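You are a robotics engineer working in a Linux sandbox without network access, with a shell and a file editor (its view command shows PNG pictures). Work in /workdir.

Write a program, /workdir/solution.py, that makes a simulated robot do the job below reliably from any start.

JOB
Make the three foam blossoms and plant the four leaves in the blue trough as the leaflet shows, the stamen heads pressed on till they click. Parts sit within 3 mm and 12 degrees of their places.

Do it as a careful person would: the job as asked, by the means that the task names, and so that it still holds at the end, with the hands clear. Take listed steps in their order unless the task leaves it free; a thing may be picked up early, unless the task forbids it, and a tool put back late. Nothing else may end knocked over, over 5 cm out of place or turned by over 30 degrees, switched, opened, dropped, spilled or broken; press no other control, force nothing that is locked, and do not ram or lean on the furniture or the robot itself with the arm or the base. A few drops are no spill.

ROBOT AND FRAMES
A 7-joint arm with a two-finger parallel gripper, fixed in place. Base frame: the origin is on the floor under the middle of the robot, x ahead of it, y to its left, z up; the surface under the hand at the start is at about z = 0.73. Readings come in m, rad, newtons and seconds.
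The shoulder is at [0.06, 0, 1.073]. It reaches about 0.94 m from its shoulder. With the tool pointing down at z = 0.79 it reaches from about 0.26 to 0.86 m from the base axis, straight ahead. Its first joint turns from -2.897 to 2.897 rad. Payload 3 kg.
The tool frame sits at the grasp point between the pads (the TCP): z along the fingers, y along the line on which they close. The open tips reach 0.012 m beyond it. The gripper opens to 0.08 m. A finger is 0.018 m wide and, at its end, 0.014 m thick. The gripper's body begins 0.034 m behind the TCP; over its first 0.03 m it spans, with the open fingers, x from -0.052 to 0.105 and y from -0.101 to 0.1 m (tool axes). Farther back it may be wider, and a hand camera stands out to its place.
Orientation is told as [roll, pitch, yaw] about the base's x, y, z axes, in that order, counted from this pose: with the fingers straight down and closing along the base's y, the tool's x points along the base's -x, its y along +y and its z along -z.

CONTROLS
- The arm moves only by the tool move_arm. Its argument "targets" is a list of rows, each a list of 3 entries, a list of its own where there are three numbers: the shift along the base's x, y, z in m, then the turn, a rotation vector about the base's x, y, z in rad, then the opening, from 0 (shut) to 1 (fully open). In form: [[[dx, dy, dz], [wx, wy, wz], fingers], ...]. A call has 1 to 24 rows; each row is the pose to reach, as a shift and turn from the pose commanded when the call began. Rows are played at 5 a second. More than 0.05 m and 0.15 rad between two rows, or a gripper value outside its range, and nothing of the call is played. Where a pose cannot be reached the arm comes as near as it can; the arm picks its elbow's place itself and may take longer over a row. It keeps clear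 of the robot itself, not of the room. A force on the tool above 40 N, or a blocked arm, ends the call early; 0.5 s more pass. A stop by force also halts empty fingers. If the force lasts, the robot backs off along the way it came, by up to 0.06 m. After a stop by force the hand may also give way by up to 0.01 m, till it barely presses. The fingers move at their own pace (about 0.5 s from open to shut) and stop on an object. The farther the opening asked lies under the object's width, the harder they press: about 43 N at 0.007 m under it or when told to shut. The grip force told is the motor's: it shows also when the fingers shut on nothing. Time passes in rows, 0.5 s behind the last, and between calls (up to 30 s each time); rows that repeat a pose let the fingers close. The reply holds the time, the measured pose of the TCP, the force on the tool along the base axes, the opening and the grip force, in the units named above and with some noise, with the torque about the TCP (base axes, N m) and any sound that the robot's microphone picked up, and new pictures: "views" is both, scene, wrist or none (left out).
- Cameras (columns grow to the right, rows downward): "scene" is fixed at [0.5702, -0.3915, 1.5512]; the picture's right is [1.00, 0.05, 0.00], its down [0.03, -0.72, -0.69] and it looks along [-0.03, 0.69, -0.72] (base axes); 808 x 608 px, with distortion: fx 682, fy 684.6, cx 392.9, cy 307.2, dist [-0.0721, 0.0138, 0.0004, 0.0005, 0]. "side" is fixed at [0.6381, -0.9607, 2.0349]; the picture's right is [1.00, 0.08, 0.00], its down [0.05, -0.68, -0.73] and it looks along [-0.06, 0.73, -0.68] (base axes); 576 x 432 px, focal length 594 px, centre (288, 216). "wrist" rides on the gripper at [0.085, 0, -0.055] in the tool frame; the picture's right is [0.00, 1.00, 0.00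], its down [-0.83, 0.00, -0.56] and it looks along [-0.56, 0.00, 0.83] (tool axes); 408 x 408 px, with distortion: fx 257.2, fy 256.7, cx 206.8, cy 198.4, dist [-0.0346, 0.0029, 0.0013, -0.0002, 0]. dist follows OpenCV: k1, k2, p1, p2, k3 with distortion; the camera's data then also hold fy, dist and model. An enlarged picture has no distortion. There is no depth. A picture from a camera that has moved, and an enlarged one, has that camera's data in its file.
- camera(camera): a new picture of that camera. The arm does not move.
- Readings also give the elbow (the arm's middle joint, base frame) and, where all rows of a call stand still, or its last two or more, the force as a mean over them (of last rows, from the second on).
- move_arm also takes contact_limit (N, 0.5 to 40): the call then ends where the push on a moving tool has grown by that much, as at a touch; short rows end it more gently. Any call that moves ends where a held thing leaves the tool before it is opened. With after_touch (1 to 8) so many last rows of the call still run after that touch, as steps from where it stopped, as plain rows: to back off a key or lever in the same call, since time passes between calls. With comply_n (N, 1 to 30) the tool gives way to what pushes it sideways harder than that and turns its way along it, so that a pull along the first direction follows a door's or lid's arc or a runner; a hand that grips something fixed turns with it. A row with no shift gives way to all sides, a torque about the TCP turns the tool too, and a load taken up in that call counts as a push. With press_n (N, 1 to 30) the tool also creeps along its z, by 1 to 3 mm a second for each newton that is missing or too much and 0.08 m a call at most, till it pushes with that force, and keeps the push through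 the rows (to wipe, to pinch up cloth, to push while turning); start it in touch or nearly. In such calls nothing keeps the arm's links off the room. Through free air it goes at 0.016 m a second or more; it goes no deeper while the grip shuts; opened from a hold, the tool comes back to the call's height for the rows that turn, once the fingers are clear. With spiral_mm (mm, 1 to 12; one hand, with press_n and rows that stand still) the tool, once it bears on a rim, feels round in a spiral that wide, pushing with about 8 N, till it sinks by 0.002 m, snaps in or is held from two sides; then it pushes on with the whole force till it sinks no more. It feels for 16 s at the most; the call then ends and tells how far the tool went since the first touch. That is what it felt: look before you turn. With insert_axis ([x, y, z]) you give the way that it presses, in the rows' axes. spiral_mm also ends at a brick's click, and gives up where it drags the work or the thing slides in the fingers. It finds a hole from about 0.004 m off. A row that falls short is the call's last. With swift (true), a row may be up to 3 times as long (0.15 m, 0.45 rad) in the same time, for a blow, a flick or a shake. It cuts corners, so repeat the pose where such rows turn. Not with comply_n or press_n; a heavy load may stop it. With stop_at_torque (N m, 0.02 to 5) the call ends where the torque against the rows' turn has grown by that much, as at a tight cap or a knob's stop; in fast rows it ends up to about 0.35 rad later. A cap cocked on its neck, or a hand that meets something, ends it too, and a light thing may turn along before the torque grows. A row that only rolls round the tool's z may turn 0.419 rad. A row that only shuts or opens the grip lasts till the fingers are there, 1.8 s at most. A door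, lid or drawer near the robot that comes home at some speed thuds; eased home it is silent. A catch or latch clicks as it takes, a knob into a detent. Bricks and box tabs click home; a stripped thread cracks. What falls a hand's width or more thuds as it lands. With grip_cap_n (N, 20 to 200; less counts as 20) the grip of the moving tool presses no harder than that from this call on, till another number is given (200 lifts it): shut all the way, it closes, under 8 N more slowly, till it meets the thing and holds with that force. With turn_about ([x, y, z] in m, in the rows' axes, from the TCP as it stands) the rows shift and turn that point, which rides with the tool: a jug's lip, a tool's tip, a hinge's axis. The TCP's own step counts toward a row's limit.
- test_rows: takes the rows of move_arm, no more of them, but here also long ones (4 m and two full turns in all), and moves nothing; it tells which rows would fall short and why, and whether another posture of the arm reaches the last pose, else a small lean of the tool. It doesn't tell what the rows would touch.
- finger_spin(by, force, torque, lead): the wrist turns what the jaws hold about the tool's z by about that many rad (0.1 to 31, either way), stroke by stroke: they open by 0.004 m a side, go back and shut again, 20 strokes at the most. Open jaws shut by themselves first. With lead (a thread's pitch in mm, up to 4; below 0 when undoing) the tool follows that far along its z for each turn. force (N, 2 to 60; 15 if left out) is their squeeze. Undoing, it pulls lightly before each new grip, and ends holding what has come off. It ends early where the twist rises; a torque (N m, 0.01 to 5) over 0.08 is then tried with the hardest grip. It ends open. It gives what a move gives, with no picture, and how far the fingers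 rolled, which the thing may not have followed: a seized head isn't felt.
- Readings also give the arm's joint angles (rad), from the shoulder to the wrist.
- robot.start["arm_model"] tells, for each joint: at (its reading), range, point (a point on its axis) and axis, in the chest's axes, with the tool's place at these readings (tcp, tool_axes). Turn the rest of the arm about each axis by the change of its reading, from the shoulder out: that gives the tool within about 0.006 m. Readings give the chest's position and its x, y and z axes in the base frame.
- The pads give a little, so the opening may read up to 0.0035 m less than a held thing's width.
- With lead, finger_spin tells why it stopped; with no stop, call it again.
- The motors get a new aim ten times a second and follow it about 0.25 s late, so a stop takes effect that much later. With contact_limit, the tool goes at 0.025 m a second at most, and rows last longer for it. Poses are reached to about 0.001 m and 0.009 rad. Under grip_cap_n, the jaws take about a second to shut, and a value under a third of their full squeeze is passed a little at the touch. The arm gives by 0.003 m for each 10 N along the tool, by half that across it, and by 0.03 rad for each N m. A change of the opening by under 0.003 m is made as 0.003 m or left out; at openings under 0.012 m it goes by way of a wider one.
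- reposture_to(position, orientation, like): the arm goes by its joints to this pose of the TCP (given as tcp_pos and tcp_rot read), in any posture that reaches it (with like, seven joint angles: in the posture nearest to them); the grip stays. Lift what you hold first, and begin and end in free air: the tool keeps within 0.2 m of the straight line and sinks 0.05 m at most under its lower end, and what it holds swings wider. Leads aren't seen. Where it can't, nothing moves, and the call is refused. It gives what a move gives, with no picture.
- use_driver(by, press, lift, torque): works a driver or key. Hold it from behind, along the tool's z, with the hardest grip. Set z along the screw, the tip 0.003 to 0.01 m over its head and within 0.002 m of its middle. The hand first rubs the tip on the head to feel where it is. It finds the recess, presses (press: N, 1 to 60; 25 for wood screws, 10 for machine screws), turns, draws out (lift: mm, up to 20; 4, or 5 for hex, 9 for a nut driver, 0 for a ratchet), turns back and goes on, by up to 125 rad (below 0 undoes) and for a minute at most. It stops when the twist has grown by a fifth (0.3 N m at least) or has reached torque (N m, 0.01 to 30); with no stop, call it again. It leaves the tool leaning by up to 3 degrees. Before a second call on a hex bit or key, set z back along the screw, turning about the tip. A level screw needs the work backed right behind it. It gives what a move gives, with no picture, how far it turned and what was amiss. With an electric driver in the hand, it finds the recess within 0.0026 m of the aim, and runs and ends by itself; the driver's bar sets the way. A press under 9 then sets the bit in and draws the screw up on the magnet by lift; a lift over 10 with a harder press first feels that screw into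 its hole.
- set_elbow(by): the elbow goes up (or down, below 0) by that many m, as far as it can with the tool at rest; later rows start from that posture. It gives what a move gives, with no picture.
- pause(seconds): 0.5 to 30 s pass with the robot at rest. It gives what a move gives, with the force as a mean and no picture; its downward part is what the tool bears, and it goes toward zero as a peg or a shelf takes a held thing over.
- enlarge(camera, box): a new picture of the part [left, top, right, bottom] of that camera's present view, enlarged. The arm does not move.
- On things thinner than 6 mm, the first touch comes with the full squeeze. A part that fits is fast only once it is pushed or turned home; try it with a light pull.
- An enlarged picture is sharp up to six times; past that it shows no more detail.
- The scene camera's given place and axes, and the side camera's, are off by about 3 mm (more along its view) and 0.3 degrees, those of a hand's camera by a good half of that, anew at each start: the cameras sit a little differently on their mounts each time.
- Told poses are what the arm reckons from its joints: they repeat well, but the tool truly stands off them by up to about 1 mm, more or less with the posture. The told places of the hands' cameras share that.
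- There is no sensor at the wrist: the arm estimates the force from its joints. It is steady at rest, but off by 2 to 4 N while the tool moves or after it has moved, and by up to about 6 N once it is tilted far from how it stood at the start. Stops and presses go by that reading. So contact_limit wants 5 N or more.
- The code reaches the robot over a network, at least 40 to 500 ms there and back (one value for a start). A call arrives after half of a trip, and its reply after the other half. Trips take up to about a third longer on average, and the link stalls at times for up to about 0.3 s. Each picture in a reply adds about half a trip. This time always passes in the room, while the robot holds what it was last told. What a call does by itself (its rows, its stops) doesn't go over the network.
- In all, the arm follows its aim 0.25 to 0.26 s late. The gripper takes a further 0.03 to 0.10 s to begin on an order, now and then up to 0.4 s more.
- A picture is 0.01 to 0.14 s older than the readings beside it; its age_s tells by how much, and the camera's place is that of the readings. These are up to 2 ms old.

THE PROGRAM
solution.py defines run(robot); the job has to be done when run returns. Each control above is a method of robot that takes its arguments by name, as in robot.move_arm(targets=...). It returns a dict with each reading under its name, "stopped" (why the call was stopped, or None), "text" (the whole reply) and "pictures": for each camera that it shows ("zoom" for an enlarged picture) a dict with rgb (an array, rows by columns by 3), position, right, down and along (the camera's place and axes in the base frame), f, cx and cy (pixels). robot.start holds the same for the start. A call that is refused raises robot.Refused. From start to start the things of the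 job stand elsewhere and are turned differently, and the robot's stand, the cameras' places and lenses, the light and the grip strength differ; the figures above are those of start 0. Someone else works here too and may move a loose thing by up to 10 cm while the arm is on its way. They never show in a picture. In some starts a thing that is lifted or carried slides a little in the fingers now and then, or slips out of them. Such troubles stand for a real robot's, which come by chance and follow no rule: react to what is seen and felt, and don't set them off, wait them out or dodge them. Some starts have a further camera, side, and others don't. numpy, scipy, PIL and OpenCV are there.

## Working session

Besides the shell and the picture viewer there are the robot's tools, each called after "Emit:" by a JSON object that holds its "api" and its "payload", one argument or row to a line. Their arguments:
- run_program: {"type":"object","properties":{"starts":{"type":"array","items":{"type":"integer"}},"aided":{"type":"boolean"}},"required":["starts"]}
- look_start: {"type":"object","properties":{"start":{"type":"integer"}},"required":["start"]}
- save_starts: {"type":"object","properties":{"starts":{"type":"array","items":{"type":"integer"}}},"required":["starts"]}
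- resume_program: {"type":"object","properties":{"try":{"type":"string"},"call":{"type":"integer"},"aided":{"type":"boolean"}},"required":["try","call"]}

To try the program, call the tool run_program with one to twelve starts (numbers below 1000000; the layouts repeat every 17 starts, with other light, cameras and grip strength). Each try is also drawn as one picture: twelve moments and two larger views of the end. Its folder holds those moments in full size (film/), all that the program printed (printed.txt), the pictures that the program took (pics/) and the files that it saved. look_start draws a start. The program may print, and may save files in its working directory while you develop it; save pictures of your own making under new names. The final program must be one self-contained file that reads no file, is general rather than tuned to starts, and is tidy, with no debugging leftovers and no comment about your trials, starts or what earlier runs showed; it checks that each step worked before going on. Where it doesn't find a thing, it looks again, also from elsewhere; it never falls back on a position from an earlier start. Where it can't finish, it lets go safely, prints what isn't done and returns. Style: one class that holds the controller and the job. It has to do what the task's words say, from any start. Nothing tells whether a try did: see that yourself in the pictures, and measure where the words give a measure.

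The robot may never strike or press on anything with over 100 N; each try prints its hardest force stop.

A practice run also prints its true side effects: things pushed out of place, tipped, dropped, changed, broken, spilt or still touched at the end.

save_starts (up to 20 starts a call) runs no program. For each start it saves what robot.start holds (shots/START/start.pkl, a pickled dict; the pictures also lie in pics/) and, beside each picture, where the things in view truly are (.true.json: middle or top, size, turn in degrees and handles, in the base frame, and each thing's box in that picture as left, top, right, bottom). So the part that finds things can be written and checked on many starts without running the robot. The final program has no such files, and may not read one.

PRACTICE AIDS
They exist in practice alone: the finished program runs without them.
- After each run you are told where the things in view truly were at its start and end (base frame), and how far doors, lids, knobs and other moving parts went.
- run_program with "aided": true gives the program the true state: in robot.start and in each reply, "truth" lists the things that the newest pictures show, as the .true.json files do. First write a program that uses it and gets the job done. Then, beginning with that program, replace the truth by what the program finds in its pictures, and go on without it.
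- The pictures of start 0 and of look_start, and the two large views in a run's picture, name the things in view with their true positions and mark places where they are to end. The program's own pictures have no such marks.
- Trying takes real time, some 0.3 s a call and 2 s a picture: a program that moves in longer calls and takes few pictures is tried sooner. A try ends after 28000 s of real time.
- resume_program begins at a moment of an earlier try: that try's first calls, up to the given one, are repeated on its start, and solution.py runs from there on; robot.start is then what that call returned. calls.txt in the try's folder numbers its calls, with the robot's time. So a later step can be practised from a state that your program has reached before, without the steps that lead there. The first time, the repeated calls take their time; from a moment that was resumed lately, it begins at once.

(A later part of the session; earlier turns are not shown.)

```bash
cd /workdir && head -30 runs/062_start121/log.txt | cut -c1-220; cat src/i_search.py
```

```text
leaflet [-235.6001  196.3999]
survey {'calyx': 3, 'leaf': 4, 'large': 1, 'medium': 3, 'head': 3, 'small': 3} clues 2
== leaf 4 cpu38 real235 #93 t141 tcp[390.   70.7 143. ] ln35 w80.0 g0.0 F[ 0.1 -1.4  0. ]
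 look2 2.9s [229. 136. -27.] leaf[230 136] leaf[275 138] ['d012', 'd013']
 plan 1.5s xyz[233.4 157.1 -40. ] yaw-86.6 tilt90.1 -> rest xyz[-274.7  -35.9  -31.8] yaw120.0 tilt90.0 c17.2 G [33.7 12.1 24.4] th82 ln8 w2
  grip #114 t186 tcp[210.  132.6 -12.1] ln8 w1.8 g16.9 F[ 2.1 -0.1  1.2]
  lifted aside [-9. -8.]
  held moved7.3 [-25.6 -18.9  29.6] xyz[229.  144.8   6. ] yaw-96.4 tilt92.2 fit0.71 n60 sq-0.00 d014 #118 t191 tcp[201.5 124.1  32.5] ln8 w1.8 g16.9 F[-0.1 -0.2 -0.1]
  held moved1.9 [-25.6 -20.2  29. ] xyz[-263.1   -3.3  -22.5] yaw-61.6 tilt90.2 fit0.65 n60 sq-0.00 d015 #123 t199 tcp[-271.4  -39.7   -0.3] ln11 w1.8 g17.1 F[ 1.  -0.7  0.5]
  hover rest xyz[-265.3   -4.1  -31.8] yaw-60.0 tilt90.0
  lower True #128 t208 tcp[-272.8  -39.7   -8.3] ln10 w1.8 g16.7 F[-0.1 -2.5 -0.1]
== leaf 4 cpu48 real308 #130 t212 tcp[-273.1  -45.8   26.5] ln10 w15.8 g0.1 F[ 0.1 -0.3  0. ]
 look2 2.6s [302. 106. -21.] leaf[303 108] ['d016', 'd017']
 plan 1.4s xyz[292.3  87.2 -33.7] yaw50.0 tilt90.2 -> stand xyz[-124.4  -29.6    8.3] yaw-79.9 tilt5.0 c8.0 G [ 2.9 -8.   3.5] th80 ln10 w12
  grip #153 t249 tcp[289.8  89.5 -25.5] ln10 w6.2 g23.9 F[-2.5  0.1  0.5]
  held moved1.4 [-2.7  0.   9.7] xyz[293.2  86.6   9.7] yaw50.2 tilt90.6 fit0.72 n60 sq0.44 d018 #157 t254 tcp[289.7  89.4  18.8] ln10 w6.2 g23.7 F[-0.5 -0.9 -0.8]
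  held moved0.6 [-2.9  0.   9.4] xyz[-122.3  -27.9   24.9] yaw-78.6 tilt9.6 fit0.90 n1 sq0.41 d019 #164 t267 tcp[-129.3  -31.6   30.7] ln71 w6.2 g23.9 F[ 2.3 -2.3  0.2]
  slack [-0.  -0.2 -0.3] fit0.95
  hover stand xyz[-124.   -29.7    7.1] yaw-79.8 tilt9.0
  held moved0.3 [-2.8  0.   9.5] xyz[-123.4  -29.7   11.4] yaw-80.7 tilt8.7 fit0.97 n1 sq0.41 d020 #169 t272 tcp[-131.1  -33.3   17. ] ln72 w6.2 g24.0 F[ 1.2 -2.2  1.6]
  lower True #170 t274 tcp[-130.9  -33.3   12.2] ln72 w6.2 g24.3 F[ 1.3 -2.1  1.6]
== leaf 4 cpu55 real372 #172 t279 tcp[-189.9  -65.3   34.4] ln72 w21.2 g0.1 F[ 0.5 -1.9  0.6]
 look2 5.5s [-119.  -53.   13.] leaf[-131  -55] small[-110 -135] calyx[-168 -145] ['d021', 'd022']
 plan 0.4s xyz[-125.1  -30.8    0.6] yaw-103.0 tilt5.2 -> home xyz[125. -30.   0.] yaw-35.0 tilt0.0 c1.5 G [-6.5 -1.1 13. ] th0 ln5 w12
  grip #193 t313 tcp[-124.7  -25.3   14.2] ln5 w6.8 g20.1 F[-0.1  0.5  0.1]
  held moved2.0 [ 5.4  0.  14.1] xyz[-124.5  -29.3   45.2] yaw-101.9 tilt5.8 fit0.98 n2 sq0.37 d023 #197 t318 tcp[-124.5  -25.1   59.9] ln5 w6.8 g19.8 F[ 2.  -1.   1.3]
  held moved0.1 [ 5.4  0.  14.1] xyz[125.4 -30.4  24.6] yaw-35.4 tilt0.1 fit0.95 n1 sq0.37 d024 #203 t327 tcp[120.3 -28.   38.6] ln0 w6.8 g19.7 F[-1.3 -0.4  0.1]
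  slack [ 0.2  0.  -0.1] fit0.97
  hover home xyz[125.2 -30.   -0.1] yaw-35.0 tilt0.0
  held moved0.4 [ 5.3  0.  14.1] xyz[124.4 -29.4  11.5] yaw-36.3 tilt0.6 fit0.94 n1 sq0.37 d025 #210 t334 tcp[119.4 -26.9  26. ] ln0 w6.8 g19.8 F[-3.  -0.5  1.3]


# ---------------------------------------------------------------- finding parts, however they lie

COLOURS = dict(calyx="green", leaf="green", large="white", medium="yellow", head="yellow", small="orange")
SOCKETS = cKDTree(np.array(HOLES + RACK_HOLES) * MM)
SYMMETRY = dict(calyx=72, large=72, medium=72, small=72, leaf=360, head=1)


def make_part(kind, T, sure, merit=0.0):
    return Record(kind=kind, pose=T, sure=sure, merit=merit)


def part_points(part, T=None):
    return apply(part.pose if T is None else T, MODELS[part.kind].hull)


def middle_of(part):
    return apply(part.pose, MODELS[part.kind].middle)


def over_trough(part):
    return box_gap(middle_of(part) * [1, 1, 0], TROUGH) <= 0


def lies_flat(part):
    point = part.pose[:3, 3]
    return (part.kind in LAYERS and part.sure and angle(part.pose[:3, 2], UP) < 6
            and abs(point[2] - support_height(point)) < 4 * MM and np.ptp(support_height(part_points(part))) == 0)


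def grain_at(view, point):
    """The width of a pixel at the point."""
    return np.linalg.norm(point - view.eye[:3, 3]) / view.focal[0]


def opened(mask, radius):
    return cv2.morphologyEx(mask.astype(np.uint8), cv2.MORPH_OPEN, disc(radius)) > 0


def grown(mask, radius):
    return cv2.dilate(mask.astype(np.uint8), disc(radius)) > 0


def colour_patches(view, mask, grain):
    """Where the mask clearly has the colour of one or another kind of part."""
    red, blue = tints(view).transpose(2, 0, 1)
    green, pale = (red < -0.12) & (blue < -0.2), blue > -0.58
    patches = dict(green=(green, 1), white=(~green & (blue > -0.7) & (view.rgb[..., 1] > 90), 7),
                   yellow=(~green & ~pale & (red < 0.35), 2.5), orange=(~pale & (red >= 0.33), 3.5))
    return {colour: opened(mask & patch, radius * MM / grain) for colour, (patch, radius) in patches.items()}


def all_orientations(kind):
    count = 110
    height, round_about = 1 - 2 * np.arange(count) / (count - 0.99), 2.39996 * np.arange(count)
    tips = np.column_stack([np.cos(round_about), np.sin(round_about), 0 * height]) * np.arccos(height)[:, None]
    spins = np.linspace(0, SYMMETRY[kind], SYMMETRY[kind] // 20 + 1, endpoint=False)
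    return (np.array([turn(tip) for tip in tips])[:, None] @ np.array([spin(a) for a in spins])).reshape(-1, 4, 4)


def settle(model, poses, shadows, scale):
    """One step that draws each pose into the shadows' room and out to their outlines, and its cost before that."""
    points, every = carried(poses, model.hull), np.arange(len(poses))[:, None]
    spots, pulls, weights = [], [], []
    for view, way_in, outline, grain in ((each.view, each.way_in, each.outline, each.grain) for each in shadows):
        uv = pixels(view, points).astype(np.float32)
        nearest = (np.sum(uv ** 2, 2)[:, None] - 2 * outline @ uv.transpose(0, 2, 1)).argmin(2)
        way_out = outline - uv[every, nearest]
        way_out *= np.maximum(0, 1 - 1.2 * MM / (grain * np.linalg.norm(way_out, axis=2, keepdims=True) + 1e-9))
        for spot, way in ((points, sample(way_in, uv)), (points[every, nearest], way_out)):
            spots.append(spot)
            pulls.append(way @ view.eye[:3, :2].T * grain)
            weights.append(np.full(spot.shape[1], (2 if spot is points else 1) / spot.shape[1] / len(shadows)))
    gaps = np.where(SOCKETS.query(points[..., :2])[0] < 5 * MM, 1, room_gap(points))
    spots = np.hstack(spots + [points[every, gaps.argmin(1)[:, None]]])
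    pulls = np.hstack(pulls + [-gaps.min(1)[:, None, None] * UP])
    weights = np.concatenate(weights + [[0.1]])
    length, middles = np.linalg.norm(pulls, axis=2), carried(poses, model.middle[None])
    rows = np.concatenate([unit(pulls), np.cross(spots - middles, unit(pulls)) / 0.015], 2)
    trust = (rows * (weights / (1 + (length / scale) ** 2) ** 2)[..., None]).transpose(0, 2, 1)
    step = np.linalg.solve(trust @ rows + 0.015 * np.eye(6), trust @ length[..., None])[..., 0]
    moved = poses.copy()
    moved[:, :3, :3] = Rotation.from_rotvec(step[:, 3:] / 0.015).as_matrix() @ poses[:, :3, :3]
    moved[:, :3, 3] = middles[:, 0] + step[:, :3] - moved[:, :3, :3] @ model.middle
    return moved, np.minimum(length, scale) @ weights / scale


def tilt_and_twist(kind, A, B):
    """The angles between two poses of a part, leaving out turns that make no difference."""
    between = inverse(A) @ B
    twist = np.degrees(np.arctan2(between[1, 0] - between[0, 1], between[0, 0] + between[1, 1]))
    return angle(A[:3, 2], B[:3, 2]), abs(wrapped(twist, SYMMETRY[kind]))


def likely_poses(kind, poses, shadows):
    """The few different poses, reached from the given ones, that match the shadows best."""
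    for count, scale in zip(np.geomspace(len(poses), 120, 14).astype(int), np.geomspace(0.01, 0.002, 14)):
        poses, cost = settle(MODELS[kind], poses[:count], shadows, scale)
        poses, cost = poses[cost.argsort()], np.sort(cost)
    chosen = []
    for T in poses[cost < 1.4 * cost[0] + 0.08]:
        if len(chosen) < 8 and all(max(tilt_and_twist(kind, T, S)) > 15 or distance(T, S) > 0.006 for S in chosen):
            chosen.append(T)
    return chosen


def shadow(sight, blob):
    """The sight with a blob, points on its outline, and the way into the room from each pixel."""
    way_in = distance_transform_edt(~sight.room, return_distances=False, return_indices=True) - np.indices(blob.shape)
    way_in[:, [0, -1]], way_in[:, :, [0, -1]] = 0, 0
    outline = np.argwhere(blob & grown(~blob, 1))[:, ::-1].astype(np.float32)
    return Record(**vars(sight), blob=blob, outline=spread_out(outline, 50),
                  way_in=np.dstack(way_in[::-1]).astype(np.float32))


def head_sense(T, view):
    """Above nil if the head's top is the redder end, as its anthers are."""
    red = tints(view)[..., 0]
    foot, top = [sample(red, pixels(view, apply(T, [(x * MM, y * MM, z * MM) for x in (-3, 0, 3) for y in (-3, 0, 3)])))
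                 for z in (4, 21)]
    return float(np.clip(np.median(top) - np.median(foot), -0.15, 0.15))


def judged(kind, fit, shadows):
    """The fit as a part, with how much of the blobs it explains (mm squared) and whether it can be trusted."""
    covered = spilt = sense = 0.0
    for each in shadows:
        area = silhouette(each.view, MODELS[kind], fit.pose) * (each.grain / MM) ** 2 / len(shadows)
        covered, spilt = covered + area[each.blob].sum(), spilt + area[~each.room].sum()
        sense += 1.5 * head_sense(fit.pose, each.view) / len(shadows) if kind == "head" else 0
    sense += 0.05 * fit.pose[2, 2] * (kind in LAYERS)
    return make_part(kind, fit.pose, spilt < 0.25 * covered and fit.fit > 0.62,
                     (covered - 1.5 * spilt) * (0.2 + fit.fit + sense))


def blobs_of(mask, grain):
    """The mask's separate patches, without specks, the largest first."""
    mask = opened(mask, 0.8 * MM / grain)
    _, labels, stats, _ = cv2.connectedComponentsWithStats(grown(mask, 3 * MM / grain).astype(np.uint8))
    blobs = [(labels == k) & mask for k in np.argsort(-stats[1:, 4]) + 1]
    return [blob for blob in blobs if blob.sum() * (grain / MM) ** 2 > 90]


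def coloured_blobs(sight, colour):
    """The blobs not yet explained that hold this colour, less what has another."""
    foreign = np.any([patch for other, patch in sight.patches.items() if other != colour], 0) & ~sight.patches[colour]
    blobs = blobs_of(sight.left & ~grown(foreign, 1.5 * MM / sight.grain), sight.grain)
    return [blob for blob in blobs if np.sum(blob & sight.patches[colour]) * (sight.grain / MM) ** 2 > 35]


def blob_heights(colour, blob, sights):
    """Where a blob of the last sight may lie: on what is under it, or where the others show the same colour."""
    view, uv = sights[-1].view, np.argwhere(blob)[::5, ::-1]
    on_soil = support_height(at_height(view, uv.mean(0), 0.008)) == 0
    heights = np.r_[0.008 + (0 if on_soil else MAT[2, 1]), np.arange(-0.04, 0.09, 0.004)]
    shares = np.zeros(len(heights))
    for sight in sights[:-1]:
        alike = grown(sight.left & sight.patches[colour], 2 * MM / sight.grain)
        alike = np.pad(alike[1:-1, 1:-1], 1).astype(np.float32)
        shares += [sample(alike, pixels(sight.view, at_height(view, uv, z))).mean() for z in heights]
    best = shares.argmax()
    raised = shares[best] > shares[0] + 0.15 and abs(heights[best] - heights[0]) > 0.01
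    return heights[[0, best]] if raised else heights[:1]


def explain(colour, blob, height, sights, random):
    """The part of that colour which best explains a blob of the last sight, and what the others show there."""
    view, uv = sights[-1].view, np.argwhere(blob)[:, ::-1]
    spots = at_height(view, uv, height)
    point, kinds = spots.mean(0), [kind for kind in COLOURS if COLOURS[kind] == colour]
    if np.any(grown(blob, 2) & sights[-1].cut) and np.abs(uv - view.centre).max(1).min() > view.size[0] / 6:
        return make_part(kinds[-1], pose(point - MODELS[kinds[-1]].middle), False)
    shadows = [shadow(sights[-1], blob)]
    for sight in sights[:-1]:
        there = np.zeros_like(blob)
        there[tuple(np.clip(pixels(sight.view, spots), 0, sight.view.size - 1).astype(int).T[::-1])] = True
        same = [other for other in coloured_blobs(sight, colour) if np.any(other & grown(there, 4 * MM / sight.grain))]
        if same:
            shadows.append(shadow(sight, np.any(same, 0)))
    parts = []
    for kind in kinds:
        poses = all_orientations(kind)
        poses = np.resize(poses, (max(600, len(poses)), 4, 4))
        aside = (random.choice(spots, len(poses)) - point) * random.random((len(poses), 1)) ** 2
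        poses[:, :3, 3] = point + aside - poses[:, :3, :3] @ MODELS[kind].hull.mean(0)
        for T in likely_poses(kind, poses, shadows):
            fit = refine(MODELS[kind], T, [each.view for each in shadows], shift=1.5 * len(shadows), tilt=8, twist=8)
            parts.append(judged(kind, fit, shadows))
    return max(parts, key=lambda part: part.merit)


def make_sight(view, known):
    """A view sorted into what is left to explain, its colours, and the room within which a part may lie.
    Where a known part is, only another colour tells of something in front of it."""
    view, grain = behind(view, known), grain_at(view, at_height(view, view.centre, MAT[2, 1]))
    mask, blind = foreground(view)
    shown = np.array([""] + [COLOURS.get(part.kind, "green") for part in known])[view.owner]
    strange = [patch & ~grown(shown == colour, 2 * MM / grain)
               for colour, patch in colour_patches(view, mask, grain).items()]
    blind |= grown(view.owner > 0, 1.5 * MM / grain) & ~np.any(strange, 0)
    mask = opened(mask & ~blind, 0.7 * MM / grain)
    room = blind | mask | ~grown(~grown(mask, 3 * MM / grain), 3 * MM / grain)
    cut = np.pad(hand_mask(view)[1:-1, 1:-1], 1, constant_values=True)
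    return Record(view=view, grain=grain, left=mask, room=room, cut=cut, patches=colour_patches(view, mask, grain))


def parts_in(views, known, random):
    """The parts, other than the known ones, that the last view shows."""
    sights, parts = [make_sight(view, known) for view in views], []
    last = sights[-1]
    for _ in range(20):
        blobs = [(colour, blob) for colour in last.patches for blob in coloured_blobs(last, colour)]
        if not blobs:
            break
        colour, blob = max(blobs, key=lambda entry: entry[1].sum())
        part = max((explain(colour, blob, height, sights, random) for height in blob_heights(colour, blob, sights)),
                   key=lambda part: (part.sure, part.merit))
        parts.append(part)
        for sight in sights if part.sure else []:
            sight.left &= ~grown(silhouette(sight.view, MODELS[part.kind], part.pose), 2.5 * MM / sight.grain)
        if np.sum(last.left & blob) > 0.85 * blob.sum():
            last.left &= ~blob
    return parts


def bristly(view, point):
    """How finely patterned the picture is about each pixel, as the brush of a stamen head near the point would be."""
    scale, light = MM / grain_at(view, point), np.log(view.lab[..., 0] + 5)
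    fine = np.abs(cv2.GaussianBlur(light, (0, 0), 0.25 * scale) - cv2.GaussianBlur(light, (0, 0), 0.7 * scale))
    fine = cv2.morphologyEx(cv2.GaussianBlur(fine, (0, 0), 0.7 * scale), cv2.MORPH_OPEN, disc(3.5 * scale))
    return cv2.GaussianBlur(fine * (tints(view)[..., 1] < -0.3), (0, 0), 2 * scale)


def heads_in_blossom(views, centre):
    """The stamen head, if any, that lies in a blossom, where its pattern sets it off but not its colours."""
    spots = centre + np.mgrid[-32:33:2, -32:33:2, 0:35:2].reshape(3, -1).T * MM
    pattern = np.min([sample(bristly(view, centre), pixels(view, spots)) for view in views], 0)
    if pattern.max() < 0.05:
        return []
    poses = all_orientations("head")
    poses[:, :3, 3] = spots[pattern.argmax()] - poses[:, :3, 2] * 19 * MM
    fits = sorted((refine(MODELS["head"], T, views, (4, 2.5, 1.5, 0.8), shift=3, tilt=12) for T in poses),
                  key=lambda fit: -fit.fit)
    best = max((refine(MODELS["head"], fit.pose, views, FINE_REACHES[1:], shift=2, tilt=8) for fit in fits[:12]),
               key=lambda fit: fit.fit + np.mean([head_sense(fit.pose, view) for view in views]))
    return [make_part("head", best.pose, best.fit > 0.56, np.inf)]


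def merged(old, new):
    """Both lists of parts, without the doubtful ones that another part accounts for."""
    parts = []
    for part in sorted(new + old, key=lambda part: (not part.sure, -part.merit)):
        alike = [other for other in parts if COLOURS[other.kind] == COLOURS[part.kind]]
        if all(np.linalg.norm((part_points(other) - middle_of(part))[:, :2], axis=1).min() > 0.012 if not part.sure else
               np.linalg.norm(middle_of(other) - middle_of(part)) > 0.009 for other in alike):
            parts.append(part)
    return parts
```

View /workdir/runs/062_start121/film.png

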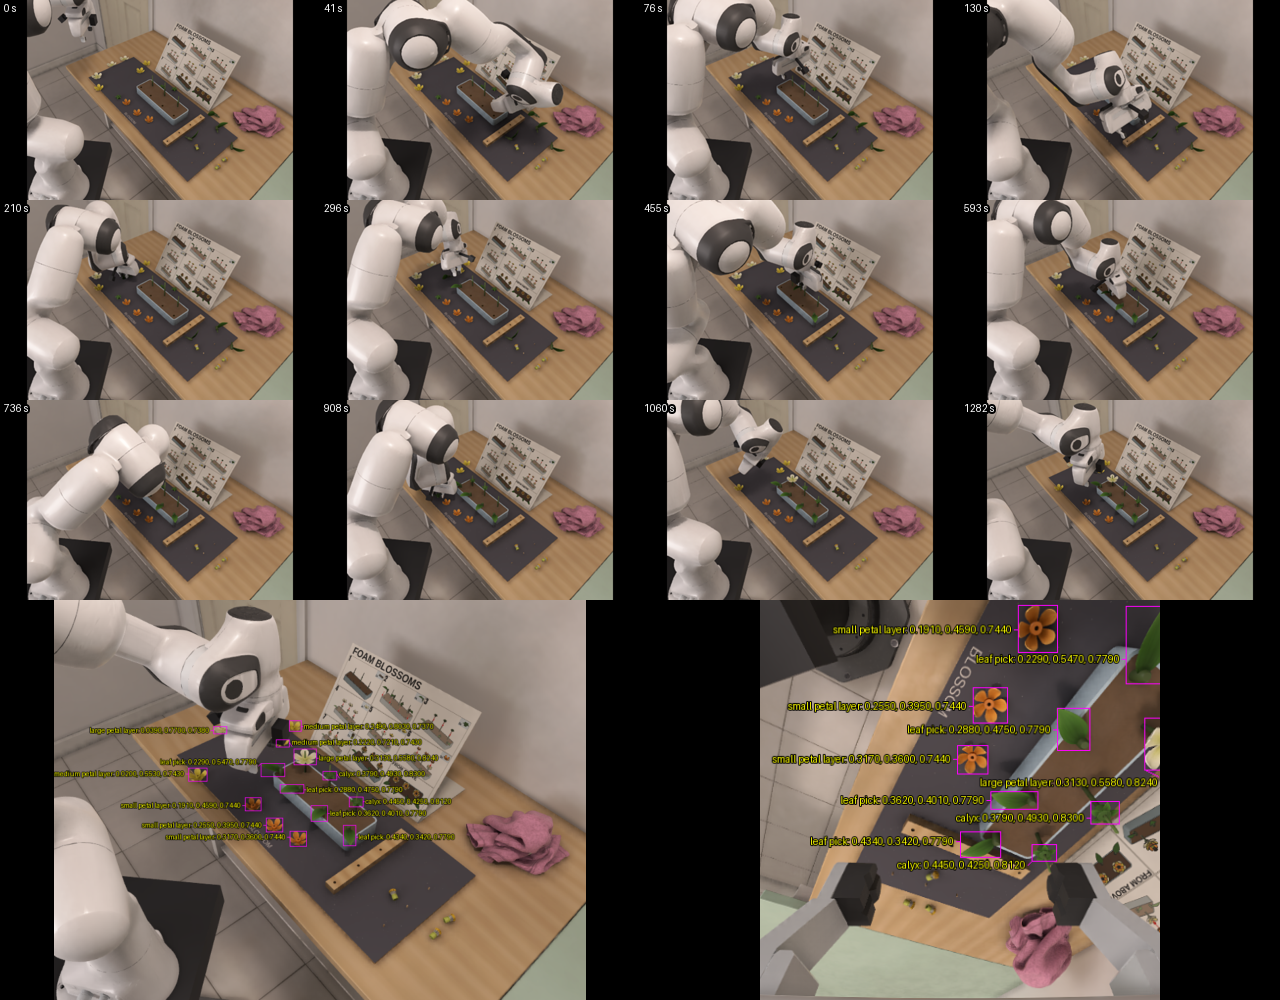

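```bash
cd /workdir && cat src/g_room.py src/p_ctrl.py
```

```text
# ---------------------------------------------------------------- room and hand as boxes (built in mm)

def boxes(*rows):
    """Boxes from rows of x, y and z ranges."""
    return np.array(rows, float).reshape(-1, 3, 2) * MM


def box_gap(points, box):
    gap = -np.inf
    for k in range(3):
        gap = np.maximum(gap, np.maximum(box[k, 0] - points[..., k], points[..., k] - box[k, 1]))
    return gap


def box_corners(box):
    return np.array(np.meshgrid(*box)).reshape(3, -1).T


def chain_points(corners, spacing):
    """Points along a line through the corners."""
    corners = np.array(corners, float)
    return np.concatenate([np.linspace(a, b, int(np.linalg.norm(b - a) / spacing) + 2)
                           for a, b in zip(corners, corners[1:])]) * MM


def top_edges(box, spacing):
    return chain_points(box_corners(box)[[1, 3, 7, 5, 1]] / MM, spacing)


def screened(eye, points, solids):
    """Whether a box stands between the eye and each point."""
    sight = points - eye
    ends = (solids + [MM, -MM] - eye[..., None, :, None]) / np.where(sight == 0, 1e-9, sight)[..., None, :, None]
    near, far = ends.min(-1).max(-1), ends.max(-1).min(-1)
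    return np.any((near < far) & (far > 0) & (near < 1), -1)


# The work place, in the trough's frame. The bench's box juts out, so that the hand never dips below its front edge.
BENCH, MAT, TROUGH, RACK, *CLOTH, WALL = ROOM = boxes(
    (-1500, 1500, -400, 450, -800, -46), (-420, 380, -190, 130, -60, -40), (-147, 147, -50, 50, -60, 0),
    (186, 214, -149, 90, -60, -22), (280, 345, 215, 290, -60, -22), (345, 400, 192, 260, -60, -24),
    (295, 490, 255, 420, -60, 20), (-2000, 2000, 440, 600, -800, 1500))
BENCH_FRONT = -248 * MM
RACK_HOLES = ((200, -135), (200, -65), (200, 5), (200, 75))
PEGS = ((335, 20), (335, -50), (335, -120))
EDGES = np.concatenate([top_edges(MAT, 8), top_edges(RACK, 5)] + [top_edges(box, 15) for box in CLOTH]
                       + [chain_points([(x, y, -40), (x, y, -33)], 4) for x, y in PEGS])
# The leaflet leans back, and may stand more to the left or to the right: its frame is sheared, its middle always there.
SHEAR = np.array([[1, 0, 0, 0], [0, 1, 0.577, 0.151 - 0.577 * BENCH[2, 1]], [0, 0, 1, 0], [0, 0, 0, 1]])
LEAFLET, LEAFLET_MIDDLE = boxes((-210, 210, 0, 200, -46, 211), (-180, 150, 0, 400, -60, 215))
MODELS["leaflet"] = mesh([surface(apply(SHEAR, box_corners(LEAFLET)[:4]).reshape(2, 2, 3) / MM)], 6)
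STEM_POINTS = np.concatenate([chain_points([(x + side, y - side, 0), (x - side, y + side, z + PIN_LENGTH)], 4)
                              for x, y, z in STEMS for side in (-2, 2)])
TROUGH_POINTS = np.concatenate([STEM_POINTS, top_edges(TROUGH, 5)])
# In the tool's frame: a finger (y counted from its pad), and the rest of the hand.
FINGER = boxes((-8.75, 8.75, 0, 14, -5, 12), (-10, 10, 5, 20, -14, -5), (-11, 11, 10, 26, -34, -14))
PALM = boxes((-23, 23, -102, 102, -60, -34), (-29, 29, -102, 102, -110, -60), (-52, 0, -18, 18, -86, -45),
             (60, 108, -15, 15, -86, -47), (0, 90, -10, 10, -105, -62), (-46, 46, -100, 100, -155, -108))
HAND_CORNERS = np.concatenate([box_corners(box) for box in (*PALM, boxes((-9, 9, -54, 54, 0, 12))[0])])
POINTING_DOWN = pose(axes=np.diag([-1.0, 1.0, -1.0]))
PALM_MARGIN, ARM_MARGIN, PAD_TIP, PAD_HALF, FULL_OPENING = 5 * MM, 12 * MM, 12 * MM, 8.75 * MM, 80 * MM


def finger_boxes(opening):
    right = FINGER + np.array([0, opening / 2, 0])[:, None]
    left = right.copy()
    left[:, 1] = -right[:, 1, ::-1]
    return np.concatenate([right, left])


def room_gap(points):
    return np.min([box_gap(points, box) for box in ROOM]
                  + [0.85 * box_gap(apply(inverse(SHEAR), points), LEAFLET_MIDDLE)], 0)


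def leaflet_ends(box):
    """Points of the leaflet's face to the left and right of its middle."""
    across = np.r_[np.arange(box[0, 0], LEAFLET_MIDDLE[0, 0], 0.013),
                   np.arange(box[0, 1], LEAFLET_MIDDLE[0, 1], -0.013)]
    return apply(SHEAR, [(x, 0, z) for x in across for z in np.linspace(*box[2], 20)])


def support_height(points):
    """The height of what lies under each point."""
    return np.max([np.where(box_gap(points * [1, 1, 0] + UP * box[2, 0], box) <= 0, box[2, 1], BENCH[2, 1])
                   for box in (MAT, TROUGH, RACK)], 0)


def carried(tools, points):
    """Points of the tool's frame, for each of the tool's poses."""
    return points @ tools[:, :3, :3].transpose(0, 2, 1) + tools[:, None, :3, 3]


def points_gap(tools, narrow, wide, points):
    """How far the hand keeps from the points, at each pose and any opening from narrow to wide."""
    if not len(points):
        return np.ones(len(tools))
    local = ((points - tools[:, None, :3, 3]) @ tools[:, :3, :3]).astype(np.float32)
    local[..., 1] = np.abs(local[..., 1])
    gaps = [box_gap(local, box).min(1) - PALM_MARGIN for box in PALM]
    narrow, wide = np.reshape(narrow, (-1, 1)) / 2, np.reshape(wide, (-1, 1)) / 2
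    local[..., 1] -= np.clip(local[..., 1] - 7 * MM, narrow, wide)
    return np.min(gaps + [box_gap(local, box).min(1) for box in FINGER], 0)


def nearby_gap(tools, opening, points):
    """As points_gap, for many poses and points: those far from the hand are left out."""
    gap, opening = np.ones(len(tools)), np.broadcast_to(opening, len(tools))
    for first in range(0, len(tools), 30):
        batch = slice(first, first + 30)
        hull = carried(tools[batch], HAND_CORNERS).reshape(-1, 3)
        near = points[box_gap(points, np.column_stack([hull.min(0), hull.max(0)])) < 0.03]
        gap[batch] = points_gap(tools[batch], opening[batch], opening[batch], near)
    return gap


def hand_gap(tools, opening, things):
    """How far the hand keeps from the room and from the points of things, at each pose."""
    opening = np.broadcast_to(opening, len(tools))
    spread = opening[:, None, None] / 2 * tools[:, None, :3, 1]
    corners = np.concatenate([box_corners(box) for box in FINGER])
    fingers = np.hstack([carried(tools, corners) + spread, carried(tools, corners * [1, -1, 1]) - spread])
    palm = carried(tools, np.concatenate([box_corners(box) for box in PALM]))
    gap = np.minimum(room_gap(fingers).min(1), room_gap(palm).min(1) - PALM_MARGIN)
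    free = gap > -2 * MM
    gap[free] = np.minimum(gap[free], nearby_gap(tools[free], opening[free], np.concatenate([EDGES, things])))
    return gap


def arm_gap(arm, postures, things):
    """How far the forearm and the wrist keep from the room, the mast and the points of things."""
    tools, points, axes = forward(arm, postures)
    elbow, wrist = points[:, 3], points[:, 4]
    balls = np.stack([elbow + (wrist - elbow) * share for share in (0, 0.25, 0.5, 0.75, 1)]
                     + [wrist + side * 0.065 * axes[:, 5] for side in (-1, 1)]
                     + [tools[:, :3, 3] - back * tools[:, :3, 2] for back in (0.252, 0.207, 0.162)], 1)
    radii = np.array([90, 75, 70, 70, 62, 55, 55, 55, 60, 52]) * MM
    nearest = np.minimum(cKDTree(things).query(balls)[0], np.linalg.norm((balls - arm.mast)[..., :2], axis=2) - 0.035)
    return (np.minimum(room_gap(balls), nearest) - radii).min(1) - ARM_MARGIN


# ---------------------------------------------------------------- the controller and the job

# Where to look for loose parts (mm), and where the hand rests at the end, in the trough's frame.
SURVEY = ((-440, 60), (-440, -160), (-250, -160), (-250, 60), (0, 90), (-70, -160), (110, -160), (240, 70),
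          (290, -160), (430, -160), (430, 70))
PARKING = np.array([0, -160, 220]) * MM


class Trouble(Exception):
    """A step that could not be done as planned."""


class Impasse(Exception):
    """Something that ends the job, as no further try could help."""


class Florist:
    """The controller and the job. Poses are kept in the frame in which the trough was found,
    which stands at self.world in the robot's base frame."""

    def __init__(self, robot):
        self.robot = robot
        self.trough, self.clicks, self.bumps = np.eye(4), 0, 0
        self.mount, self.bias, self.zeros = np.eye(4), np.zeros(6), np.zeros(7)
        self.set_world(np.eye(4), robot.start)
        self.lens = robot.start["pictures"]["wrist"]
        self.camera = inverse(self.tool) @ make_view(self.lens).told
        self.opening = FULL_OPENING
        self.loose, self.planted, self.held, self.awkward, self.doubtful = [], {}, None, [], set()
        self.leaflet = LEAFLET + np.array([(-60, 40), (0, 0), (0, 0)]) * MM
        self.random = np.random.default_rng(0)

    # ------------------------------------------------------------ moving

    def set_world(self, world, reply):
        self.world, self.arm = world, make_arm(self.robot.start, world)
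        self.note(reply)

    def true_pose(self, told, posture):
        """Where the tool is, given its told pose in the base frame, as the joints' zeros are a little off."""
        reckoned, true = forward(self.arm, np.array([posture, posture + self.zeros]))[0]
        return true @ inverse(reckoned) @ inverse(self.world) @ told

    def note(self, reply):
        self.reply, self.posture = reply, np.array(reply["joint angles"])
        self.told = pose(reply["tcp_pos"], Rotation.from_euler("xyz", reply["tcp_rot"]).as_matrix()) @ POINTING_DOWN
        self.tool = self.true_pose(self.told, self.posture)
        self.clicks += bool(re.search("heard:.*(snap|click)", reply.get("text", "")))

    def move(self, goal, pace=0.04, rest=0, leeway=0.01, **limits):
        """Goes straight to the goal, at so many metres a row. False if it was stopped by a touch."""
        for _ in range(8):
            shift = self.world[:3, :3] @ (goal[:3, 3] - self.tool[:3, 3])
            roll = self.world[:3, :3] @ rotation_between(self.tool, goal)
            count = int(max(np.linalg.norm(shift) / pace, np.linalg.norm(roll) / 0.14)) + 1
            shares = np.minimum(np.arange(1, count + rest + 1) / count, 1)[:24]
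            rows = [[list(shift * share), list(roll * share), self.opening / FULL_OPENING] for share in shares]
            self.note(self.robot.move_arm(targets=rows, **limits))
            stopped = self.reply["stopped"]
            if stopped and "held thing" not in stopped:
                return False
            if not stopped and shares[-1] == 1:
                break
        if distance(self.tool, goal) > leeway:
            raise Trouble("a pose is out of reach")
        return True

    def align(self, goal):
        """Comes as near to the goal as the arm can."""
        for _ in range(4):
            if not self.move(goal, 0.005, 1) or distance(self.tool, goal) < 0.45 * MM:
                break

    def step(self, rise, rows=3, **limits):
        """Shifts the arm's aim up or down, wherever the tool itself has got to."""
        row = [[0, 0, rise], [0, 0, 0], self.opening / FULL_OPENING]
        self.note(self.robot.move_arm(targets=[row] * rows, **limits))

    def set_fingers(self, opening, force=20):
        self.opening = float(np.clip(opening, 0, FULL_OPENING))
        for _ in range(4):
            self.step(0, 5, grip_cap_n=force)
            if not self.reply["stopped"]:
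                break

    def fixed_points(self):
        return np.concatenate([apply(self.trough, TROUGH_POINTS), leaflet_ends(self.leaflet)]
                              + [part_points(part) for part in self.planted.values()])

    def loose_points(self, but=None):
        return np.concatenate([np.zeros((0, 3))] + [part_points(part) for part in self.loose if part is not but])

    def things(self):
        """Points of the stems and of all parts that are not in the hand."""
        return np.concatenate([self.fixed_points(), self.loose_points()])

    def path_gap(self, path):
        """The least room along a path of postures, relative to what is wanted there."""
        steps = np.concatenate([np.linspace(a, b, int(np.abs(b - a).max() / 0.025) + 2)
                                for a, b in zip(path, path[1:])])
        tools, things = forward(self.arm, steps)[0], self.things()
        gap = np.minimum(hand_gap(tools, self.opening, things), arm_gap(self.arm, steps, things))
        if self.held:
            load = carried(tools, part_points(self.held, self.held.in_hand)[::3])
            gap = np.minimum(gap, np.minimum(room_gap(load), cKDTree(things).query(load)[0] - 3 * MM).min(1))
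        gone = np.r_[0, np.cumsum(np.abs(np.diff(steps, axis=0)).max(1))]
        wanted = np.minimum(0.03, np.minimum(gap[0] + 0.1 * gone, gap[-1] + 0.1 * (gone[-1] - gone)))
        return float((gap - wanted).min())

    def raised(self, posture, height):
        tool = forward(self.arm, posture[None])[0][0]
        inward = unit((self.arm.points[0] - tool[:3, 3]) * [1, 1, 0])
        return solve(self.arm, shifted(tool, (UP + 0.15 * inward) * height), posture[None], 15)[0][0]

    def arch(self, first, last):
        """Postures in short steps after the first, up to the last, with which the tool does not sag."""
        steps = np.linspace(first, last, int(np.abs(last - first).max() / 0.9) + 2)
        tools = forward(self.arm, steps)[0]
        tools[:, 2, 3] = np.maximum(tools[:, 2, 3], np.linspace(*tools[[0, -1], 2, 3], len(steps)))
        return [*solve(self.arm, tools, steps, 10, 0)[0][1:-1], last]

    def route(self, posture):
        routes = []
        for first, second in ((0, 0), (0.04, 0.04), (0.09, 0.03), (0.03, 0.09), (0.1, 0.1), (0.17, 0.17), (0.27, 0.27)):
            via = [self.raised(self.posture, first), self.raised(posture, second)] if first else []
            path = [self.posture]
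            for corner in via + [posture]:
                path += self.arch(path[-1], corner)
            routes.append((self.path_gap(path), path))
            if routes[-1][0] > -3 * MM:
                return path
        gap, path = max(routes, key=lambda route: route[0])
        if gap < -20 * MM:
            raise Trouble("no free way")
        return path

    def travel(self, posture):
        """Goes to the posture through free air, by the joints where the robot will, else in short straight moves."""
        for step in self.route(posture)[1:]:
            try:
                free = self.swing(step)
            except self.robot.Refused:
                tools = forward(self.arm, np.linspace(self.posture, step, 5)[1:])[0]
                free = all(self.move(tool, leeway=0.06) for tool in tools)
            if not free:
                self.bumps += 1
                if self.bumps > 5:
                    raise Impasse("the arm keeps meeting things that it does not know of")
                raise Trouble("the arm was stopped on its way")

    def swing(self, posture):
        """Goes to the posture by the joints. False if it was stopped by a touch. Where a part seems to leave
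        the fingers, they close anew, as the foam may only have given way."""
        goal = self.world @ forward(self.arm, posture[None])[0][0] @ POINTING_DOWN
        angles = Rotation.from_matrix(goal[:3, :3]).as_euler("xyz")
        for _ in range(3):
            self.note(self.robot.reposture_to(position=list(goal[:3, 3]), orientation=list(angles), like=list(posture)))
            if "held thing" not in (self.reply["stopped"] or ""):
                break
            self.set_fingers(self.opening)
            if self.held:
                self.check_hold()
        return not self.reply["stopped"]

    def unhook(self):
        """Where the forearm starts out round the mast: swings it clear, stretches it up and brings it to the front."""
        elbow, wrist = forward(self.arm, self.posture[None])[1][0, 3:5]
        forearm, to_mast = unit((wrist - elbow) * [1, 1, 0]), self.arm.mast - elbow
        if forearm @ to_mast < 0 or np.cross(forearm, to_mast)[2] > 0.08:
            return
        corners = np.tile(self.posture, (6, 1))
        corners[1:, 2] += 0.6
        corners[2:, 3] = 0.9
        corners[3:, [1, 3]] = 0, 0.7
        corners[4:, [0, 2]] = 0.5, 0
        corners[5] = 0.5, -0.2, 0, 2.2, 0, 1, 0.5
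        for first, last in zip(corners, corners[1:]):
            for posture in np.linspace(first, last, int(np.abs(last - first).max() / 0.5) + 2)[1:]:
                with suppress(self.robot.Refused):
                    if not self.swing(posture):
                        raise Trouble("the arm was stopped on its way")

    def best_postures(self, tools, things):
        """For each pose the easiest posture that reaches it and keeps clear, and its cost."""
        postures, reached = postures_for(self.arm, tools, self.posture)
        clear = arm_gap(self.arm, postures.reshape(-1, 7), things).reshape(reached.shape) > 0
        cost = 0.12 * np.linalg.norm(postures - self.posture, axis=2) + strain(self.arm, postures)
        cost = np.where(reached & clear, cost, np.inf)
        return postures[np.arange(len(tools)), cost.argmin(1)], cost.min(1)

    # ------------------------------------------------------------ looking

    def snap(self, point, radius):
        """An enlarged picture of the hand camera, of so many metres round the point."""
        lens, size = self.lens, len(self.lens["rgb"])
        local = apply(inverse(self.tool @ self.camera), point)
        depth = max(local[2], 0.03)
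        half = int(np.clip(radius / depth * lens["f"], size / 12, size / 2))
        u, v = np.clip(local[:2] / depth * lens["f"] + [lens["cx"], lens["cy"]], half, size - half).astype(int).tolist()
        reply = self.robot.enlarge(camera="wrist", box=[u - half, v - half, u + half, v + half])
        view = make_view(reply["pictures"]["zoom"])
        view.posture, view.opening = self.posture, self.reply["grip_width"]
        return self.placed(view)

    def placed(self, view):
        """The view with the true places of the hand and its camera, and with what may stand in its way."""
        view.tool = self.true_pose(nudged(view.told, -self.bias) @ inverse(self.camera), view.posture)
        view.eye = view.tool @ self.camera @ self.mount
        view.screens = [(view.tool, np.concatenate([finger_boxes(view.opening), PALM[:1]])),
                        (self.trough, TROUGH[None]), (np.eye(4), RACK[None]), (SHEAR, self.leaflet[None])]
        return view

    def others(self, part=None):
        """The parts whose poses are known, but for this one."""
        return [other for other in (*self.planted.values(), *self.loose) if other.sure and other is not part]

    def trough_view(self, view, trough):
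        """The view with the parts left out that might be mistaken for the edges of the trough, if it stands so."""
        shown = [make_part(part.kind, trough @ inverse(self.trough) @ part.pose, True)
                 for part in self.planted.values()]
        shown += [make_part(self.held.kind, view.tool @ self.held.in_hand, True)] if self.held else []
        view = behind(view, shown + self.loose)
        view.screens = [view.screens[0], (trough, TROUGH[None] + [6 * MM, -6 * MM]), *view.screens[2:]]
        return view

    def slack(self, point):
        """How far the trough stands off its reckoned place, which differs a little with the arm's posture;
        None if it isn't there."""
        view = self.trough_view(self.snap(point, 0.11), self.trough)
        fit = refine(MODELS["trough"], self.trough, [view], (2, 1.2, 0.7, 0.5), shift=0.6, tilt=0.01, twist=0.01)
        there = fit.fit > 0.7 and distance(fit.pose, self.trough) < 1.5 * MM
        return fit.pose[:3, 3] - self.trough[:3, 3] if there else None

    def follow_trough(self):
        """Measures the trough anew, as it stands loose, and takes along what is in it."""
        for reaches in ((0.3, 0.22), (0.4, 0.3), (0.3, 0.22)):
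            views, fits = [], []
            for reach in reaches:
                views.append(self.look(self.trough[:3, 3], 0.17, reach, views, (60, 90)))
            for guess in (self.trough, inverse(self.world) @ spotted_trough(views[0], self.world).pose):
                T = levelled(trough_near(bare(views[0]), guess).pose, 0)
                fits.append(refine(MODELS["trough"], T, [self.trough_view(view, T) for view in views],
                                   shift=1, tilt=0.01, twist=0.5))
            best = max(fits, key=lambda fit: fit.fit)
            if best.fit >= 0.6:
                shift = levelled(best.pose, 0) @ inverse(self.trough)
                for part in self.planted.values():
                    part.pose = shift @ part.pose
                self.trough = shift @ self.trough
                return
        raise Impasse("the trough was lost from sight")

    def look(self, point, radius, reach=0.16, earlier=(), slopes=(55, 90), pointing=None):
        """Takes the camera to a free place within reach of the point, unlike the earlier views, for a picture."""
        tools = np.array([spin(yaw) @ POINTING_DOWN @ turn([0, pitch, 0]) @ turn([roll, 0, 0])
                          for yaw in range(0, 360, 30) for pitch in (-0.3, 0, 0.3, 0.6, 0.9)
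                          for roll in (-0.4, 0, 0.4)])
        eyes = tools @ self.camera
        tools[:, :3, 3] = point - reach * eyes[:, :3, 2] - eyes[:, :3, 3]
        sights, things = eyes[:, :3, 2], self.things()
        slope = np.degrees(np.arcsin(-sights[:, 2]))
        cost = np.abs(slope - np.clip(slope, *slopes)) / 20 + self.random.random(len(tools)) / 20
        for view in earlier:
            cost += np.maximum(0, 40 - np.degrees(np.arccos(sights @ unit(point - view.eye[:3, 3]) * 0.999))) / 15
        if pointing is not None:
            cost += 8 * np.linalg.norm(tools[:, :3, 2] - pointing, axis=1) ** 2
        for side in ((0.02, 0, 0), (-0.02, 0, 0), (0, 0.02, 0), (0, -0.02, 0)):
            cost += screened(point - reach * sights, point + side, ROOM[2:4]) / 2
        cost += 0.1 * np.arccos(np.clip((np.einsum("nij,ij->n", tools[:, :3, :3], self.tool[:3, :3]) - 1) / 2, -1, 1))
        usable = np.flatnonzero(within_reach(self.arm, tools) & (hand_gap(tools, self.opening, things) > 0.015))
        usable = usable[np.argsort(cost[usable])[:30]]
        if len(usable):
            postures, effort = self.best_postures(tools[usable], things)
            if np.isfinite(effort.min()):
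                self.travel(postures[np.argmin(cost[usable] + effort)])
                self.step(0, 1)
                return self.snap(point, radius)
        if reach > 0.45:
            raise Trouble("no place to look from")
        return self.look(point, radius, reach + 0.05, earlier, slopes, pointing)

    def find_trough(self):
        """Finds the trough with the room's cameras, then measures it and the hand camera's seat from near by."""
        for name in ("scene", "side", "wrist"):
            if name not in self.robot.start["pictures"]:
                continue
            view = make_view(self.robot.camera(camera=name)["pictures"][name])
            best = spotted_trough(view, np.eye(4))
            if best.fit > 0.5 and self.measure_trough(levelled(best.pose, SOIL_HEIGHT)):
                view.eye = inverse(best.pose) @ view.told
                return self.find_leaflet(view)
        raise Trouble("the trough was not found")

    def measure_trough(self, world):
        """Looks at the trough with the hand leaning every way, which also tells the errors of camera and arm."""
        self.mount, self.zeros = np.eye(4), np.zeros(7)
        self.set_world(world, self.reply)
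        views = [self.look(UP * 0.02, 0.15, 0.3, pointing=-UP)]
        tools = [self.told]
        self.set_world(world @ levelled(trough_near(views[0], np.eye(4)).pose, 0), self.reply)
        for lean, degrees in ((50, 50), (50, 90), (50, 130), (50, 170), (50, 220), (0, 180), (50, 270), (50, 320),
                              (50, 10), (0, 0)):
            pointing = unit(bearing(degrees) * np.tan(np.radians(lean)) - UP)
            views.append(self.look(np.array([-0.09 * bearing(degrees)[0], 0, 0.02]), 0.09, 0.18, pointing=pointing))
            tools.append(self.told)
        self.camera, self.bias = camera_seat(tools, [view.told for view in views], self.camera)
        for _ in range(2):
            shift, seat, zeros = calibrate([bare(self.placed(view)) for view in views], self.arm)
            self.mount, self.zeros = self.mount @ seat, self.zeros + zeros
            self.set_world(self.world @ shift, self.reply)
        return edge_fit(MODELS["trough"], np.eye(4), [bare(self.placed(view)) for view in views]) > 0.7

    def find_leaflet(self, overview):
        """Narrows down the room that is left free for the leaflet."""
        views = [overview, self.look(np.array([0.19, 0.15, -0.03]), 0.1, 0.24, slopes=(60, 90))]
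        views[-1].screens.pop()
        best = max((refine(MODELS["leaflet"], pose((x, 0, 0)), views, (8, 5, 3, 2), shift=4, tilt=0.3, twist=0.5)
                    for x in np.arange(-0.06, 0.04, 0.01)), key=lambda fit: fit.fit)
        if best.fit > 0.6:
            self.leaflet = LEAFLET + np.array([best.pose[0, 3] + np.array([-6, 6]) * MM, (0, 0), (0, 0)])

    def sort_out(self, views, point, radius):
        """Replaces what was known of the loose parts about the point by what the views show."""
        self.loose = [part for part in self.loose if np.linalg.norm((middle_of(part) - point)[:2]) > radius]
        known = [make_part("stems", self.trough, True)] + self.others()
        self.loose = merged(self.loose, parts_in(views, known, self.random))

    def scan(self, point, radius=0.11):
        self.sort_out([self.look(point, 0.15, 0.27, slopes=(80, 90))], point, radius)

    def survey(self, scatter=0.0):
        """Looks over the whole work place for loose parts."""
        self.loose = []
        for x, y in SURVEY + self.random.normal(size=(len(SURVEY), 2)) * scatter:
            self.scan(np.array([x, y, -35]) * MM, 0)

    def search(self):
        """Looks everywhere again, from other places, and also round the stems."""
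        self.survey(25)
        for collar in STEMS:
            self.inspect(apply(self.trough, np.array(collar) * MM))

    def inspect(self, point):
        """Finds anew, from two sides, what lies about the point."""
        views = []
        for _ in range(2):
            views.append(self.look(point, 0.06, 0.16, views))
        self.sort_out(views, point, 0.042)
        for slot in make_slots():
            if slot.kind == "head" and slot.name not in self.planted and slot.below.name in self.planted:
                centre = self.planted[slot.below.name].pose[:3, 3]
                if np.linalg.norm(centre - point) < 0.05:
                    self.loose = merged(self.loose, heads_in_blossom(views, centre))
```

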